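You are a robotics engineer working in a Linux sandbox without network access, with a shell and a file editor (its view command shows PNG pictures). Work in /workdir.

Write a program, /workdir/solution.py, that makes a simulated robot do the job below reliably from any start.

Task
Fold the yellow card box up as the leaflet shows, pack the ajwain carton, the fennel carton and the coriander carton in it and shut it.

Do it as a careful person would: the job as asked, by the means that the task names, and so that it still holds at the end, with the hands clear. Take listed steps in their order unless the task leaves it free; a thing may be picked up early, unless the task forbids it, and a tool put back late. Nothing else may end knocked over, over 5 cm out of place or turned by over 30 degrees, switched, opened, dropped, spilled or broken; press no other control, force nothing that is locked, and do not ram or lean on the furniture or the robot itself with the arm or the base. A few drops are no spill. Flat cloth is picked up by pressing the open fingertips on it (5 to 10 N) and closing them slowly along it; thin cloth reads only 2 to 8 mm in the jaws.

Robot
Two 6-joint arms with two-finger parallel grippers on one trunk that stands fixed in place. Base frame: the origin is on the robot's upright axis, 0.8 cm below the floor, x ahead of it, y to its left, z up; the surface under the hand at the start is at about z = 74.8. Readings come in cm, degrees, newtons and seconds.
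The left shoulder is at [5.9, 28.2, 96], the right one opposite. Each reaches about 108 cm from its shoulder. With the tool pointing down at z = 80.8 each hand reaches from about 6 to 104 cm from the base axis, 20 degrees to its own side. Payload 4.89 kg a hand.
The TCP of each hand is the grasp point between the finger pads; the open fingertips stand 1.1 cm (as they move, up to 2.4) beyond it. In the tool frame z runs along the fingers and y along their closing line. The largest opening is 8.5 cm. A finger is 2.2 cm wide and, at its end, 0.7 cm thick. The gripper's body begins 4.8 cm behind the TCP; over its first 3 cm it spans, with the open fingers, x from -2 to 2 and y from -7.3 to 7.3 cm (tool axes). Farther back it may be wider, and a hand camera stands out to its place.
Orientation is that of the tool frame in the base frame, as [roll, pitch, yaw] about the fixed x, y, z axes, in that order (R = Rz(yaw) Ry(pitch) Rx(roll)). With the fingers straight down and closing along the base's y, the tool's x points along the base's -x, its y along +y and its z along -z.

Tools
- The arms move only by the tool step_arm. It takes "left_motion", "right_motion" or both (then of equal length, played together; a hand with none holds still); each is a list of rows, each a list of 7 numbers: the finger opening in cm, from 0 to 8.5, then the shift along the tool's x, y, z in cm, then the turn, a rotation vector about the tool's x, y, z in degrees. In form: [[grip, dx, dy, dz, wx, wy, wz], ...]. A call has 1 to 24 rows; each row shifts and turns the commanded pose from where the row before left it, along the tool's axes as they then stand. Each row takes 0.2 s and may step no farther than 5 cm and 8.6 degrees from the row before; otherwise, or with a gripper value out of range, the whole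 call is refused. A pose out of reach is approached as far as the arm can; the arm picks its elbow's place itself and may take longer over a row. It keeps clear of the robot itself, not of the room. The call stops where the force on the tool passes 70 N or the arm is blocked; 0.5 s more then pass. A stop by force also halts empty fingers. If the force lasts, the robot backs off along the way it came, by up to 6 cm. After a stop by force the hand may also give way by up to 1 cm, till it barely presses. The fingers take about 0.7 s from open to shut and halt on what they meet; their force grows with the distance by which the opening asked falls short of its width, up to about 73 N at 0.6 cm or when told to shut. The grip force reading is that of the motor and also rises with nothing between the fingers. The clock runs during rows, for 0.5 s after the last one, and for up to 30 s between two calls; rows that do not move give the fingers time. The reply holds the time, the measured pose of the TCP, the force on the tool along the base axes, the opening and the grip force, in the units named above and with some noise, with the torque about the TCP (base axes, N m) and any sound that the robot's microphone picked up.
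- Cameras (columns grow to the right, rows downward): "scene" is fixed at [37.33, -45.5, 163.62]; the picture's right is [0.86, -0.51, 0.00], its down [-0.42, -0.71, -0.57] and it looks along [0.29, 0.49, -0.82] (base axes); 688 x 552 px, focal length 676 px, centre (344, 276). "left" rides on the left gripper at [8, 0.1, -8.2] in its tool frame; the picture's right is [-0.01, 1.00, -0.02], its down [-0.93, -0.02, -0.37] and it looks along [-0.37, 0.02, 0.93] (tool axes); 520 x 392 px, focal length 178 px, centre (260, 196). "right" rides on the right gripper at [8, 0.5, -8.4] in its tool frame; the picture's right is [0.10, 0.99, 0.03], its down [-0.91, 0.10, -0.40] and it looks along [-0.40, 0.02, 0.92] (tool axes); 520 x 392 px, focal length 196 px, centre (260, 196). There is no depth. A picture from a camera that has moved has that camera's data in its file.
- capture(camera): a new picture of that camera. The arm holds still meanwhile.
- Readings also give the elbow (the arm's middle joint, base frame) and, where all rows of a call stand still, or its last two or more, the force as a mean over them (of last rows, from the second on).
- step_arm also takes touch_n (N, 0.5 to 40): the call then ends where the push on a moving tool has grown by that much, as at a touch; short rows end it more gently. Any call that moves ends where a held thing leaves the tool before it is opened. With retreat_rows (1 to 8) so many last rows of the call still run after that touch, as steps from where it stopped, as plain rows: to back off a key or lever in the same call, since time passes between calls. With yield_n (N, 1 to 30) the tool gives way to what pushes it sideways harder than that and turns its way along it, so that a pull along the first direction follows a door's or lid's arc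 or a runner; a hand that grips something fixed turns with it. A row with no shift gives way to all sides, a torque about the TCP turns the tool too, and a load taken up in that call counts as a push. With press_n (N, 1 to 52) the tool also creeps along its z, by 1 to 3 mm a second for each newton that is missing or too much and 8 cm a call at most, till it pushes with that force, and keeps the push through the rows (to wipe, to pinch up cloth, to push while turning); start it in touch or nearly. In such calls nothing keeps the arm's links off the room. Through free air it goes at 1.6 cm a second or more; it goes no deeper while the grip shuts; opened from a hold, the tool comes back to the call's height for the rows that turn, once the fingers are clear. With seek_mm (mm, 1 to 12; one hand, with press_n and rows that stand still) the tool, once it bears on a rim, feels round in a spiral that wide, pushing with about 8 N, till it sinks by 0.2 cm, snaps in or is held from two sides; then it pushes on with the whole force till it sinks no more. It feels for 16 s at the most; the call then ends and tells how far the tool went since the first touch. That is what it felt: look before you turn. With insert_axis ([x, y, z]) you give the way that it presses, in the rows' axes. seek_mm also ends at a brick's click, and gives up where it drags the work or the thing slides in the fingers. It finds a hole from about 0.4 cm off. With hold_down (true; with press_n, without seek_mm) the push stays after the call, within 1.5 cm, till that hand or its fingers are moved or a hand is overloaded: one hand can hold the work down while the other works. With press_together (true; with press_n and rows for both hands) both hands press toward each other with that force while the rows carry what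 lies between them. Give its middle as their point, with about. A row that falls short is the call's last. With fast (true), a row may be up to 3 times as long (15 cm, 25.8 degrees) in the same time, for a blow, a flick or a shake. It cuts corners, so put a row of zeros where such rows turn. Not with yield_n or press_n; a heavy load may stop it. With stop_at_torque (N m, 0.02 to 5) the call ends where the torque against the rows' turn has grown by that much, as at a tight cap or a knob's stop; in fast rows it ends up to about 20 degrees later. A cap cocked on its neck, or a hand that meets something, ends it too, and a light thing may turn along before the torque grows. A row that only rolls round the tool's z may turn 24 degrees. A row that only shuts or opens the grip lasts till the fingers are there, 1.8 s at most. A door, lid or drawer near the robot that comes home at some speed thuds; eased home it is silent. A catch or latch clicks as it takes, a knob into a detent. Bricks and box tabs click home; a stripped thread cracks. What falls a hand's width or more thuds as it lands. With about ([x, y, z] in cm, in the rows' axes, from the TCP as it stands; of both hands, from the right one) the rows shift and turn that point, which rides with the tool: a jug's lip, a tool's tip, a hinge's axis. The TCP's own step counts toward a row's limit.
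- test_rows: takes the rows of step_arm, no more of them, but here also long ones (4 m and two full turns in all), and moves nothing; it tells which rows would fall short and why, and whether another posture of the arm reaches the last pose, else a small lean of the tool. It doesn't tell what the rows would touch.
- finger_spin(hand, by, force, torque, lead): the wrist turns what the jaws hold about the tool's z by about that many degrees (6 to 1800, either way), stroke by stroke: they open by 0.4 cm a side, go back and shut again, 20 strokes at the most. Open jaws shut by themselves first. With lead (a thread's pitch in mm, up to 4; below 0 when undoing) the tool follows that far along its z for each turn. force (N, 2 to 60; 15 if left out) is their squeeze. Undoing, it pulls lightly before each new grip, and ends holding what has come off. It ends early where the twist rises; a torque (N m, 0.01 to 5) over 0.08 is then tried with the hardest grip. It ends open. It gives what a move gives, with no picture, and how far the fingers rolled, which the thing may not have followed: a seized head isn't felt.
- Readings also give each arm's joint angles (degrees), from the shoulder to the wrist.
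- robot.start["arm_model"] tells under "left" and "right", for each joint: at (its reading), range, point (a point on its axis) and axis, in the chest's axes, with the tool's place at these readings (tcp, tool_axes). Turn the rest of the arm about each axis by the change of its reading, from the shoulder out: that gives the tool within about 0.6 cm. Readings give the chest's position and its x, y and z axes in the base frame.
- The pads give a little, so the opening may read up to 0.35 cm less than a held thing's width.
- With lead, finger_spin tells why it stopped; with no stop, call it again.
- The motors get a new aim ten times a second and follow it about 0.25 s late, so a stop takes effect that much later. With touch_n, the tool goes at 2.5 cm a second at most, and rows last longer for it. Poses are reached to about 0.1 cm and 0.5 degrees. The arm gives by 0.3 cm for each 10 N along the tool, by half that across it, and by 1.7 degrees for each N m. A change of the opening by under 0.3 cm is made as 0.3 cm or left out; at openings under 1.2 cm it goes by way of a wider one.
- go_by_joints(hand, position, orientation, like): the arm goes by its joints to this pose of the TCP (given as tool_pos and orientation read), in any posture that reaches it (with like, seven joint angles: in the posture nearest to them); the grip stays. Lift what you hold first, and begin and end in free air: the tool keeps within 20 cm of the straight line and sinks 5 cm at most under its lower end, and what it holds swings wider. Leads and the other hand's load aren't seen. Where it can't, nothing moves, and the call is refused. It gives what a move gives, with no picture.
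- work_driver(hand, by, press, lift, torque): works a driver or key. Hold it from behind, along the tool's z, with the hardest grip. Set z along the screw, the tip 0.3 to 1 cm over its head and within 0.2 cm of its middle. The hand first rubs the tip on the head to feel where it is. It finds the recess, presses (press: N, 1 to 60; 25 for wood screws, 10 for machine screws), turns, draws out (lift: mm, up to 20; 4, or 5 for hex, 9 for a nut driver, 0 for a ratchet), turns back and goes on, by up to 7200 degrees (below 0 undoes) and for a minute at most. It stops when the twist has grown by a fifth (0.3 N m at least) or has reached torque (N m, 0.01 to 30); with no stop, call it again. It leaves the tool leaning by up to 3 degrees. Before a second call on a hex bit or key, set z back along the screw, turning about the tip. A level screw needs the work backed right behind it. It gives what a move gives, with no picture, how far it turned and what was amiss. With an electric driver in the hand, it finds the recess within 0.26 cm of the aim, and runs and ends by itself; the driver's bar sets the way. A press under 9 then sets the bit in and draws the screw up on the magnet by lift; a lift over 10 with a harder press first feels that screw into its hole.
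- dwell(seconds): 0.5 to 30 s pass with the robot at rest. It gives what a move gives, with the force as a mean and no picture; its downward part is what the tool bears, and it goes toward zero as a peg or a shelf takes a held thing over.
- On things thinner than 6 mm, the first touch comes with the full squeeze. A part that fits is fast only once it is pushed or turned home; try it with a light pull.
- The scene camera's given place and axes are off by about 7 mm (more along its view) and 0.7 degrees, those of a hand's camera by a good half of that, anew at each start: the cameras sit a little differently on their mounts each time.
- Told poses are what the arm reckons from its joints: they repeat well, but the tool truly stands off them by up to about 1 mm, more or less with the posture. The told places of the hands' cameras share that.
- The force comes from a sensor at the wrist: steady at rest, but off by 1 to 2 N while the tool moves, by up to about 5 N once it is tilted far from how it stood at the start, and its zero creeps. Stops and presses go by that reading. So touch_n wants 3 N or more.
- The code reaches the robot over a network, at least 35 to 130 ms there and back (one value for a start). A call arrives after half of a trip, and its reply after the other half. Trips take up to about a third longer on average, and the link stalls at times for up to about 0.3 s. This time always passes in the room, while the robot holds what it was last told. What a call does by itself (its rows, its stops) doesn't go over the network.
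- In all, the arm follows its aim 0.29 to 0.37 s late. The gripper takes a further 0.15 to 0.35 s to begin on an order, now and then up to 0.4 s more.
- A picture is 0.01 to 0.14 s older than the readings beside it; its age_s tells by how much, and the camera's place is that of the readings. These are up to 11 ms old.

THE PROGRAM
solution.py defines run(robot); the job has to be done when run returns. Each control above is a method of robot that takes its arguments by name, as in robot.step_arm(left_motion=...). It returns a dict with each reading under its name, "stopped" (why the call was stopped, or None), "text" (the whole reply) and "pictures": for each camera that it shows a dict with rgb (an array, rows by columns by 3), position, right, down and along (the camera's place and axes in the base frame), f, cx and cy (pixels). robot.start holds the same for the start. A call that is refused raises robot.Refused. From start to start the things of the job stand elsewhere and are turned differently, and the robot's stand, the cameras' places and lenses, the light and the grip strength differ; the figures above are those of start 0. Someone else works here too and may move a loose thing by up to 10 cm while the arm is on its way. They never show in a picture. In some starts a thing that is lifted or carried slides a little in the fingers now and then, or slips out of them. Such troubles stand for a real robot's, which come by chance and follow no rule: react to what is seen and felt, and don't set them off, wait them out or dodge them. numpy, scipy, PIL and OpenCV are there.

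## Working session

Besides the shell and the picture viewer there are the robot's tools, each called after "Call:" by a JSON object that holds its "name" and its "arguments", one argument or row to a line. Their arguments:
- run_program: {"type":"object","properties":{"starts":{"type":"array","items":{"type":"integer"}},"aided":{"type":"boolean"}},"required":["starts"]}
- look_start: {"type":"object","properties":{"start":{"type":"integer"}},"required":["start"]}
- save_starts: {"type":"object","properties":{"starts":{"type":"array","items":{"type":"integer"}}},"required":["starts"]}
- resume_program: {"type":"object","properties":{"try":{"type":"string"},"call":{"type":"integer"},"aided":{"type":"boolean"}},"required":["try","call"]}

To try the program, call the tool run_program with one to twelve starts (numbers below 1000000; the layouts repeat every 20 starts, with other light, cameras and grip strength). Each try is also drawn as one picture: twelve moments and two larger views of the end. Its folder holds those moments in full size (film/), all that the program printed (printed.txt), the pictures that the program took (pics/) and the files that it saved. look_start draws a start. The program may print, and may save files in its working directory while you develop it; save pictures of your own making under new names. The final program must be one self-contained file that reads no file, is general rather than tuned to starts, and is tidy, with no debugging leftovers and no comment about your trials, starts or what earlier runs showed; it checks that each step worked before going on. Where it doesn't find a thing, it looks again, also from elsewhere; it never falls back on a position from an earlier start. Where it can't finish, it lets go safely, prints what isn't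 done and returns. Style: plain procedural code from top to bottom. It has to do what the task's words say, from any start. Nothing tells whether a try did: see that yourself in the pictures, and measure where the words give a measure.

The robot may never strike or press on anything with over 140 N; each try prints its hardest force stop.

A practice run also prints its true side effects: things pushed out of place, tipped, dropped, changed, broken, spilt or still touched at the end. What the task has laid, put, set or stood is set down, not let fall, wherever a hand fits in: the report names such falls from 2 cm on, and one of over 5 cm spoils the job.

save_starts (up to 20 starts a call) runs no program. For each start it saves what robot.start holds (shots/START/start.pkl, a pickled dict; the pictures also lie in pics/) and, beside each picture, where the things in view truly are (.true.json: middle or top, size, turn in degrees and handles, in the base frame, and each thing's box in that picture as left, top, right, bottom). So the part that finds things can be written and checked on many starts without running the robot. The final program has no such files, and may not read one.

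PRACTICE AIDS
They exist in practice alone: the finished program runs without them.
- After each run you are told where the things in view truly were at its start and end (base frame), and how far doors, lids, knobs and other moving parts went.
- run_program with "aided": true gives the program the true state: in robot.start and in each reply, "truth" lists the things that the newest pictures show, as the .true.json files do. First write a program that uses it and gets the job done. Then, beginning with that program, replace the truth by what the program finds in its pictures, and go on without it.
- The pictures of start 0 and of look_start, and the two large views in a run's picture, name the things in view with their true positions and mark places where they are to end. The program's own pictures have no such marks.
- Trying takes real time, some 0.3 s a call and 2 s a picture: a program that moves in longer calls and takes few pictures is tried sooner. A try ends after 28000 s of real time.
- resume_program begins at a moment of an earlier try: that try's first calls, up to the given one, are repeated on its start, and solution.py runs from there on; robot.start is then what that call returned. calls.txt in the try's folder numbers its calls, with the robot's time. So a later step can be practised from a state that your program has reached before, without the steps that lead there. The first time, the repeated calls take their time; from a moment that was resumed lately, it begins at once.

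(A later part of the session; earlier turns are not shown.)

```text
truly, parts that move: yellow card box left side turns from 90 (shut) to 0 (open) degrees: 0 at the start, 0 to 136.7 on the way, 90.1 at the end; yellow card box left front ear turns from 90 (shut) to 0 (open) degrees: -0 at the start, -4.5 to 136.9 on the way, 89.6 at the end; yellow card box left back ear turns from 90 (shut) to 0 (open) degrees: 0 at the start, -4.5 to 137.6 on the way, 89.4 at the end; yellow card box front wall turns from 90 (shut) to 0 (open) degrees: -0 at the start, -0 to 95.8 on the way, 89.4 at the end; yellow card box back wall turns from 90 (shut) to 0 (open) degrees: -0 at the start, -0.3 to 90.5 on the way, 87.4 at the end; yellow card box wall top turns from 90 (shut) to 0 (open) degrees: -0 at the start, -0 to 98.5 on the way, 86.6 at the end; yellow card box inner wall turns from 90 (shut) to 0 (open) degrees: 0 at the start, 0 to 117.9 on the way, 92.6 at the end; yellow card box left lid wing turns from 90 (shut) to 0 (open) degrees: 0 at the start, -0.3 to 151.4 on the way, 88.9 at the end
The box is folded, packed and shut.

start 109: the program ran to its end; ended at 820 s after 503 calls; force stops 0; side effects: none; picture: runs/063_start109/film.png
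truly, at the start (base frame, cm): yellow card box middle [74.2, 10.8, 73.7], turned -10.0 degrees; ajwain carton middle [58.4, -15.4, 74.6], turned -170.0 degrees; yellow card box inside top [74.2, 11.0, 73.9], turned -10.0 degrees; fennel carton middle [83.8, -26.9, 74.6], turned -15.0 degrees; coriander carton middle [66.8, -30.4, 74.6], turned 61.0 degrees; yellow card box left side middle [62.8, 12.8, 73.7], turned to 0.0 degrees (shut 90.0, open 0.0); yellow card box left back ear middle [64.8, 23.7, 73.7], turned to 0.0 degrees (shut 90.0, open 0.0); yellow card box left front ear middle [60.9, 1.8, 73.7], turned to -0.0 degrees (shut 90.0, open 0.0); yellow card box back wall middle [76.1, 21.7, 73.7], turned to -0.0 degrees (shut 90.0, open 0.0); yellow card box left lid wing middle [67.6, 34.3, 73.7], turned to 0.0 degrees (shut 90.0, open 0.0); yellow card box front wall middle [72.3, -0.1, 73.7], turned to -0.0 degrees (shut 90.0, open 0.0); yellow card box wall top middle [71.8, -2.8, 73.7], turned to -0.0 degrees (shut 90.0, open 0.0); yellow card box lid middle [78.0, 32.1, 73.7], turned to 0.0 degrees (shut 90.0, open 0.0); yellow card box inner wall middle [71.3, -5.4, 73.7], turned to 0.0 degrees (shut 90.0, open 0.0); yellow card box right side middle [85.6, 8.8, 73.7], turned to 0.0 degrees (shut 90.0, open 0.0); yellow card box right back ear middle [87.5, 19.6, 73.7], turned to 0.0 degrees (shut 90.0, open 0.0)
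truly, at the end (base frame, cm): yellow card box wall top middle [71.9, -8.4, 78.5], turned to 89.6 degrees (shut 90.0, open 0.0); yellow card box back wall middle [69.2, 8.5, 76.1], turned to 87.3 degrees (shut 90.0, open 0.0); yellow card box front wall middle [72.0, -8.8, 76.1], turned to 89.4 degrees (shut 90.0, open 0.0); yellow card box lid flap middle [71.8, -7.6, 76.6], turned to 87.1 degrees (shut 90.0, open 0.0); yellow card box inner wall middle [71.9, -8.0, 76.2], turned to 89.6 degrees (shut 90.0, open 0.0)
truly, parts that move: yellow card box left side turns from 90 (shut) to 0 (open) degrees: 0 at the start, 0 to 135.8 on the way, 89.9 at the end; yellow card box left back ear turns from 90 (shut) to 0 (open) degrees: 0 at the start, -2.8 to 137.7 on the way, 89.4 at the end; yellow card box left front ear turns from 90 (shut) to 0 (open) degrees: -0 at the start, -2.8 to 136.7 on the way, 89.6 at the end; yellow card box back wall turns from 90 (shut) to 0 (open) degrees: -0 at the start, -0.1 to 90.5 on the way, 87.3 at the end; yellow card box left lid wing turns from 90 (shut) to 0 (open) degrees: 0 at the start, -0.2 to 149.6 on the way, 87.8 at the end; yellow card box front wall turns from 90 (shut) to 0 (open) degrees: -0 at the start, -0 to 96.2 on the way, 89.4 at the end; yellow card box wall top turns from 90 (shut) to 0 (open) degrees: -0 at the start, -0 to 98.6 on the way, 89.6 at the end; yellow card box lid turns from 90 (shut) to 0 (open) degrees: 0 at the start, -2 to 92.4 on the way, 92.4 at the end
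While trying to bring the blank within reach: the ajwain carton could not be set down in its place.
The box is folded, packed and shut.

start 111: the program ran to its end; ended at 755 s after 407 calls; force stops 0; side effects: none; picture: runs/063_start111/film.png
truly, at the start (base frame, cm): yellow card box middle [60.5, 13.1, 74.9], turned -177.0 degrees; ajwain carton middle [77.3, -26.3, 76.0], turned 26.0 degrees; yellow card box inside top [60.5, 12.9, 75.1], turned -177.0 degrees; fennel carton middle [56.8, -31.1, 76.0], turned -112.0 degrees; coriander carton middle [41.3, -34.1, 76.0], turned -66.0 degrees; yellow card box front wall middle [59.8, 24.1, 74.9], turned to -0.0 degrees (shut 90.0, open 0.0); yellow card box right side middle [48.9, 12.4, 74.9], turned to 0.0 degrees (shut 90.0, open 0.0); yellow card box wall top middle [59.7, 26.8, 74.9], turned to -0.0 degrees (shut 90.0, open 0.0); yellow card box right front ear middle [48.3, 23.6, 74.9], turned to -0.0 degrees (shut 90.0, open 0.0); yellow card box inner wall middle [59.5, 29.5, 74.9], turned to 0.0 degrees (shut 90.0, open 0.0); yellow card box left side middle [72.0, 13.8, 74.9], turned to 0.0 degrees (shut 90.0, open 0.0); yellow card box back wall middle [61.2, 2.0, 74.9], turned to -0.0 degrees (shut 90.0, open 0.0); yellow card box left front ear middle [71.3, 25.0, 74.9], turned to -0.0 degrees (shut 90.0, open 0.0); yellow card box right back ear middle [49.6, 1.4, 74.9], turned to 0.0 degrees (shut 90.0, open 0.0); yellow card box left back ear middle [72.7, 2.8, 74.9], turned to 0.0 degrees (shut 90.0, open 0.0); yellow card box lid middle [61.8, -8.5, 74.9], turned to 0.0 degrees (shut 90.0, open 0.0)
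truly, at the end (base frame, cm): yellow card box inside top [56.9, 16.6, 75.1], turned 2.0 degrees; yellow card box back wall middle [56.6, 25.2, 77.3], turned to 87.5 degrees (shut 90.0, open 0.0); yellow card box lid middle [56.9, 17.1, 79.5], turned to 94.2 degrees (shut 90.0, open 0.0); yellow card box right side middle [66.1, 16.8, 77.3], turned to 89.6 degrees (shut 90.0, open 0.0); yellow card box left side middle [47.8, 16.1, 77.3], turned to 90.0 degrees (shut 90.0, open 0.0); yellow card box wall top middle [57.2, 8.1, 79.7], turned to 90.0 degrees (shut 90.0, open 0.0); yellow card box lid flap middle [57.2, 8.9, 77.3], turned to 85.5 degrees (shut 90.0, open 0.0); yellow card box inner wall middle [57.2, 8.5, 77.4], turned to 89.1 degrees (shut 90.0, open 0.0); yellow card box front wall middle [57.3, 7.8, 77.3], turned to 89.4 degrees (shut 90.0, open 0.0)
truly, parts that move: yellow card box front wall turns from 90 (shut) to 0 (open) degrees: -0 at the start, -0.1 to 96.4 on the way, 89.4 at the end; yellow card box right side turns from 90 (shut) to 0 (open) degrees: 0 at the start, 0 to 135.6 on the way, 89.6 at the end; yellow card box wall top turns from 90 (shut) to 0 (open) degrees: -0 at the start, -0 to 98.5 on the way, 90 at the end; yellow card box right front ear turns from 90 (shut) to 0 (open) degrees: -0 at the start, -2.4 to 137.2 on the way, 89.6 at the end; yellow card box inner wall turns from 90 (shut) to 0 (open) degrees: 0 at the start, 0 to 99.7 on the way, 89.1 at the end; yellow card box left side turns from 90 (shut) to 0 (open) degrees: 0 at the start, -0.2 to 136.3 on the way, 90 at the end; yellow card box back wall turns from 90 (shut) to 0 (open) degrees: -0 at the start, -0.6 to 90.5 on the way, 87.5 at the end; yellow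 card box left front ear turns from 90 (shut) to 0 (open) degrees: -0 at the start, -3.8 to 135.8 on the way, 89.6 at the end
The box is folded, packed and shut.

start 113: the program ran to its end; ended at 686 s after 382 calls; force stops 0; side effects: none; picture: runs/063_start113/film.png
truly, at the start (base frame, cm): yellow card box middle [60.8, 25.9, 74.3], turned -24.0 degrees; ajwain carton middle [84.9, -6.5, 75.3], turned 125.0 degrees; yellow card box inside top [60.9, 26.1, 74.4], turned -24.0 degrees; fennel carton middle [62.5, -9.9, 75.3], turned 26.0 degrees; coriander carton middle [71.0, 3.6, 75.3], turned -126.0 degrees; yellow card box left back ear middle [54.7, 40.7, 74.3], turned to 0.0 degrees (shut 90.0, open 0.0); yellow card box left side middle [50.3, 30.6, 74.3], turned to 0.0 degrees (shut 90.0, open 0.0); yellow card box left lid wing middle [60.1, 50.2, 74.3], turned to 0.0 degrees (shut 90.0, open 0.0); yellow card box back wall middle [65.3, 36.0, 74.3], turned to -0.0 degrees (shut 90.0, open 0.0); yellow card box lid middle [69.6, 45.7, 74.3], turned to 0.0 degrees (shut 90.0, open 0.0); yellow card box left front ear middle [45.7, 20.3, 74.3], turned to -0.0 degrees (shut 90.0, open 0.0); yellow card box right back ear middle [75.9, 31.3, 74.3], turned to 0.0 degrees (shut 90.0, open 0.0); yellow card box front wall middle [56.4, 15.8, 74.3], turned to -0.0 degrees (shut 90.0, open 0.0); yellow card box lid flap middle [73.7, 54.9, 74.3], turned to 0.0 degrees (shut 90.0, open 0.0); yellow card box right lid wing middle [79.4, 41.7, 74.3], turned to 0.0 degrees (shut 90.0, open 0.0); yellow card box right side middle [71.4, 21.2, 74.3], turned to 0.0 degrees (shut 90.0, open 0.0)
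truly, at the end (base frame, cm): yellow card box back wall middle [61.3, 29.9, 76.7], turned to 87.3 degrees (shut 90.0, open 0.0); yellow card box lid middle [61.6, 21.8, 79.0], turned to 92.9 degrees (shut 90.0, open 0.0); yellow card box left lid wing middle [52.8, 21.2, 77.2], turned to 88.6 degrees (shut 90.0, open 0.0); yellow card box left side middle [52.4, 20.8, 76.7], turned to 89.6 degrees (shut 90.0, open 0.0); yellow card box right lid wing middle [70.3, 21.8, 77.2], turned to 89.0 degrees (shut 90.0, open 0.0); yellow card box right side middle [70.7, 21.4, 76.7], turned to 89.9 degrees (shut 90.0, open 0.0); yellow card box wall top middle [61.9, 12.8, 79.1], turned to 85.6 degrees (shut 90.0, open 0.0); yellow card box lid flap middle [61.9, 13.6, 77.0], turned to 86.7 degrees (shut 90.0, open 0.0); yellow card box inner wall middle [61.9, 13.1, 76.8], turned to 93.5 degrees (shut 90.0, open 0.0); yellow card box front wall middle [61.9, 12.4, 76.7], turned to 89.4 degrees (shut 90.0, open 0.0); leaflet middle [96.3, 38.7, 87.4], turned -76.0 degrees
truly, parts that move: yellow card box left back ear turns from 90 (shut) to 0 (open) degrees: 0 at the start, -2.1 to 136.1 on the way, 89.4 at the end; yellow card box left side turns from 90 (shut) to 0 (open) degrees: 0 at the start, 0 to 135.4 on the way, 89.6 at the end; yellow card box left lid wing turns from 90 (shut) to 0 (open) degrees: 0 at the start, -0.6 to 151.2 on the way, 88.6 at the end; yellow card box back wall turns from 90 (shut) to 0 (open) degrees: -0 at the start, -0.3 to 90.5 on the way, 87.3 at the end; yellow card box lid turns from 90 (shut) to 0 (open) degrees: 0 at the start, -1.3 to 92.9 on the way, 92.9 at the end; yellow card box left front ear turns from 90 (shut) to 0 (open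) degrees: -0 at the start, -2.1 to 136 on the way, 89.6 at the end; yellow card box right back ear turns from 90 (shut) to 0 (open) degrees: 0 at the start, -3 to 137.8 on the way, 89.4 at the end; yellow card box front wall turns from 90 (shut) to 0 (open) degrees: -0 at the start, -0 to 96.5 on the way, 89.4 at the end
The box is folded, packed and shut.

start 118: the program ran to its end; ended at 667 s after 349 calls; force stops 0; side effects: none; picture: runs/063_start118/film.png
truly, at the start (base frame, cm): yellow card box middle [73.4, 5.9, 74.7], turned 8.0 degrees; ajwain carton middle [78.1, -23.0, 75.6], turned -96.0 degrees; yellow card box inside top [73.4, 6.0, 74.9], turned 8.0 degrees; fennel carton middle [64.8, -24.6, 75.6], turned 29.0 degrees; coriander carton middle [56.5, -16.8, 75.6], turned 94.0 degrees; yellow card box left back ear middle [60.5, 15.2, 74.7], turned to 0.0 degrees (shut 90.0, open 0.0); yellow card box left side middle [62.0, 4.3, 74.7], turned to 0.0 degrees (shut 90.0, open 0.0); yellow card box left lid wing middle [60.0, 26.2, 74.7], turned to 0.0 degrees (shut 90.0, open 0.0); yellow card box back wall middle [71.9, 16.9, 74.7], turned to -0.0 degrees (shut 90.0, open 0.0); yellow card box lid middle [70.5, 27.3, 74.7], turned to 0.0 degrees (shut 90.0, open 0.0); yellow card box left front ear middle [63.5, -6.8, 74.7], turned to -0.0 degrees (shut 90.0, open 0.0); yellow card box front wall middle [75.0, -5.1, 74.7], turned to -0.0 degrees (shut 90.0, open 0.0); yellow card box right back ear middle [83.4, 18.4, 74.7], turned to 0.0 degrees (shut 90.0, open 0.0); yellow card box lid flap middle [69.1, 37.3, 74.7], turned to 0.0 degrees (shut 90.0, open 0.0); yellow card box wall top middle [75.3, -7.8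, 74.7], turned to -0.0 degrees (shut 90.0, open 0.0); yellow card box right side middle [84.9, 7.5, 74.7], turned to 0.0 degrees (shut 90.0, open 0.0)
truly, at the end (base frame, cm): yellow card box middle [71.7, 6.2, 74.7], turned 10.0 degrees; yellow card box back wall middle [70.2, 14.8, 77.2], turned to 87.1 degrees (shut 90.0, open 0.0); yellow card box lid middle [71.6, 6.9, 80.0], turned to 89.7 degrees (shut 90.0, open 0.0); yellow card box left lid wing middle [63.1, 5.0, 78.2], turned to 89.1 degrees (shut 90.0, open 0.0); yellow card box left side middle [62.7, 4.6, 77.2], turned to 89.7 degrees (shut 90.0, open 0.0)
truly, parts that move: yellow card box left back ear turns from 90 (shut) to 0 (open) degrees: 0 at the start, -3.8 to 137.2 on the way, 89.4 at the end; yellow card box left side turns from 90 (shut) to 0 (open) degrees: 0 at the start, 0 to 136.3 on the way, 89.7 at the end; yellow card box left lid wing turns from 90 (shut) to 0 (open) degrees: 0 at the start, 0 to 151.3 on the way, 89.1 at the end; yellow card box back wall turns from 90 (shut) to 0 (open) degrees: -0 at the start, -0.2 to 90.5 on the way, 87.1 at the end; yellow card box lid turns from 90 (shut) to 0 (open) degrees: 0 at the start, -1.3 to 89.7 on the way, 89.7 at the end; yellow card box left front ear turns from 90 (shut) to 0 (open) degrees: -0 at the start, -3.8 to 135.3 on the way, 89.6 at the end; yellow card box front wall turns from 90 (shut) to 0 (open) degrees: -0 at the start, -0 to 96.3 on the way, 89.4 at the end; yellow card box right back ear turns from 90 (shut) to 0 (open) degrees: 0 at the start, -2.6 to 136 on the way, 89.4 at the end
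The box is folded, packed and shut.

start 119: the program ran to its end; ended at 772 s after 417 calls; force stops 0; side effects: none; picture: runs/063_start119/film.png
truly, at the start (base frame, cm): yellow card box middle [75.6, 23.0, 74.8], turned -5.0 degrees; ajwain carton middle [82.3, -3.8, 75.8], turned 104.0 degrees; yellow card box inside top [75.6, 23.2, 75.0], turned -5.0 degrees; fennel carton middle [59.7, -16.2, 75.8], turned 53.0 degrees; coriander carton middle [75.8, -16.4, 75.8], turned 99.0 degrees; yellow card box left side middle [64.1, 24.0, 74.8], turned to 0.0 degrees (shut 90.0, open 0.0); yellow card box left back ear middle [65.1, 35.0, 74.8], turned to 0.0 degrees (shut 90.0, open 0.0); yellow card box left front ear middle [63.1, 12.8, 74.8], turned to -0.0 degrees (shut 90.0, open 0.0); yellow card box back wall middle [76.6, 34.1, 74.8], turned to -0.0 degrees (shut 90.0, open 0.0); yellow card box front wall middle [74.7, 12.0, 74.8], turned to -0.0 degrees (shut 90.0, open 0.0); yellow card box wall top middle [74.4, 9.3, 74.8], turned to -0.0 degrees (shut 90.0, open 0.0); yellow card box inner wall middle [74.2, 6.6, 74.8], turned to 0.0 degrees (shut 90.0, open 0.0); yellow card box left lid wing middle [67.0, 45.8, 74.8], turned to 0.0 degrees (shut 90.0, open 0.0); yellow card box right side middle [87.1, 22.0, 74.8], turned to 0.0 degrees (shut 90.0, open 0.0); yellow card box lid middle [77.5, 44.6, 74.8], turned to 0.0 degrees (shut 90.0, open 0.0); yellow card box right back ear middle [88.1, 33.0, 74.8], turned to 0.0 degrees (shut 90.0, open 0.0)
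truly, at the end (base frame, cm): yellow card box back wall middle [70.7, 13.4, 77.2], turned to 87.4 degrees (shut 90.0, open 0.0); yellow card box lid middle [71.9, 5.4, 79.4], turned to 94.2 degrees (shut 90.0, open 0.0)
truly, parts that move: yellow card box left side turns from 90 (shut) to 0 (open) degrees: 0 at the start, 0 to 136 on the way, 90 at the end; yellow card box left back ear turns from 90 (shut) to 0 (open) degrees: 0 at the start, -3.1 to 137.2 on the way, 89.4 at the end; yellow card box left front ear turns from 90 (shut) to 0 (open) degrees: -0 at the start, -3.1 to 136.5 on the way, 89.6 at the end; yellow card box back wall turns from 90 (shut) to 0 (open) degrees: -0 at the start, -0 to 90.5 on the way, 87.4 at the end; yellow card box front wall turns from 90 (shut) to 0 (open) degrees: -0 at the start, -0 to 96.9 on the way, 89.4 at the end; yellow card box wall top turns from 90 (shut) to 0 (open) degrees: -0 at the start, -0.3 to 98.5 on the way, 89.3 at the end; yellow card box inner wall turns from 90 (shut) to 0 (open) degrees: 0 at the start, -1.1 to 100 on the way, 89.8 at the end; yellow card box left lid wing turns from 90 (shut) to 0 (open) degrees: 0 at the start, -0.4 to 148.6 on the way, 87.8 at the end
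The box is folded, packed and shut.
```

```bash
cd /workdir; ls runs | tail -15; cat runs/063_start104/printed.txt | tail -30
```

```text
061_start54
061_start55
062_start31
063_start100
063_start101
063_start103
063_start104
063_start105
063_start106
063_start107
063_start109
063_start111
063_start113
063_start118
063_start119
While trying to shut the lid: the lid does not stay shut.
While trying to shut the lid: a wing does not go in.
While trying to shut the lid: a wing does not go in.
While trying to shut the lid: a wing does not go in.
Not done: shut the lid.
```

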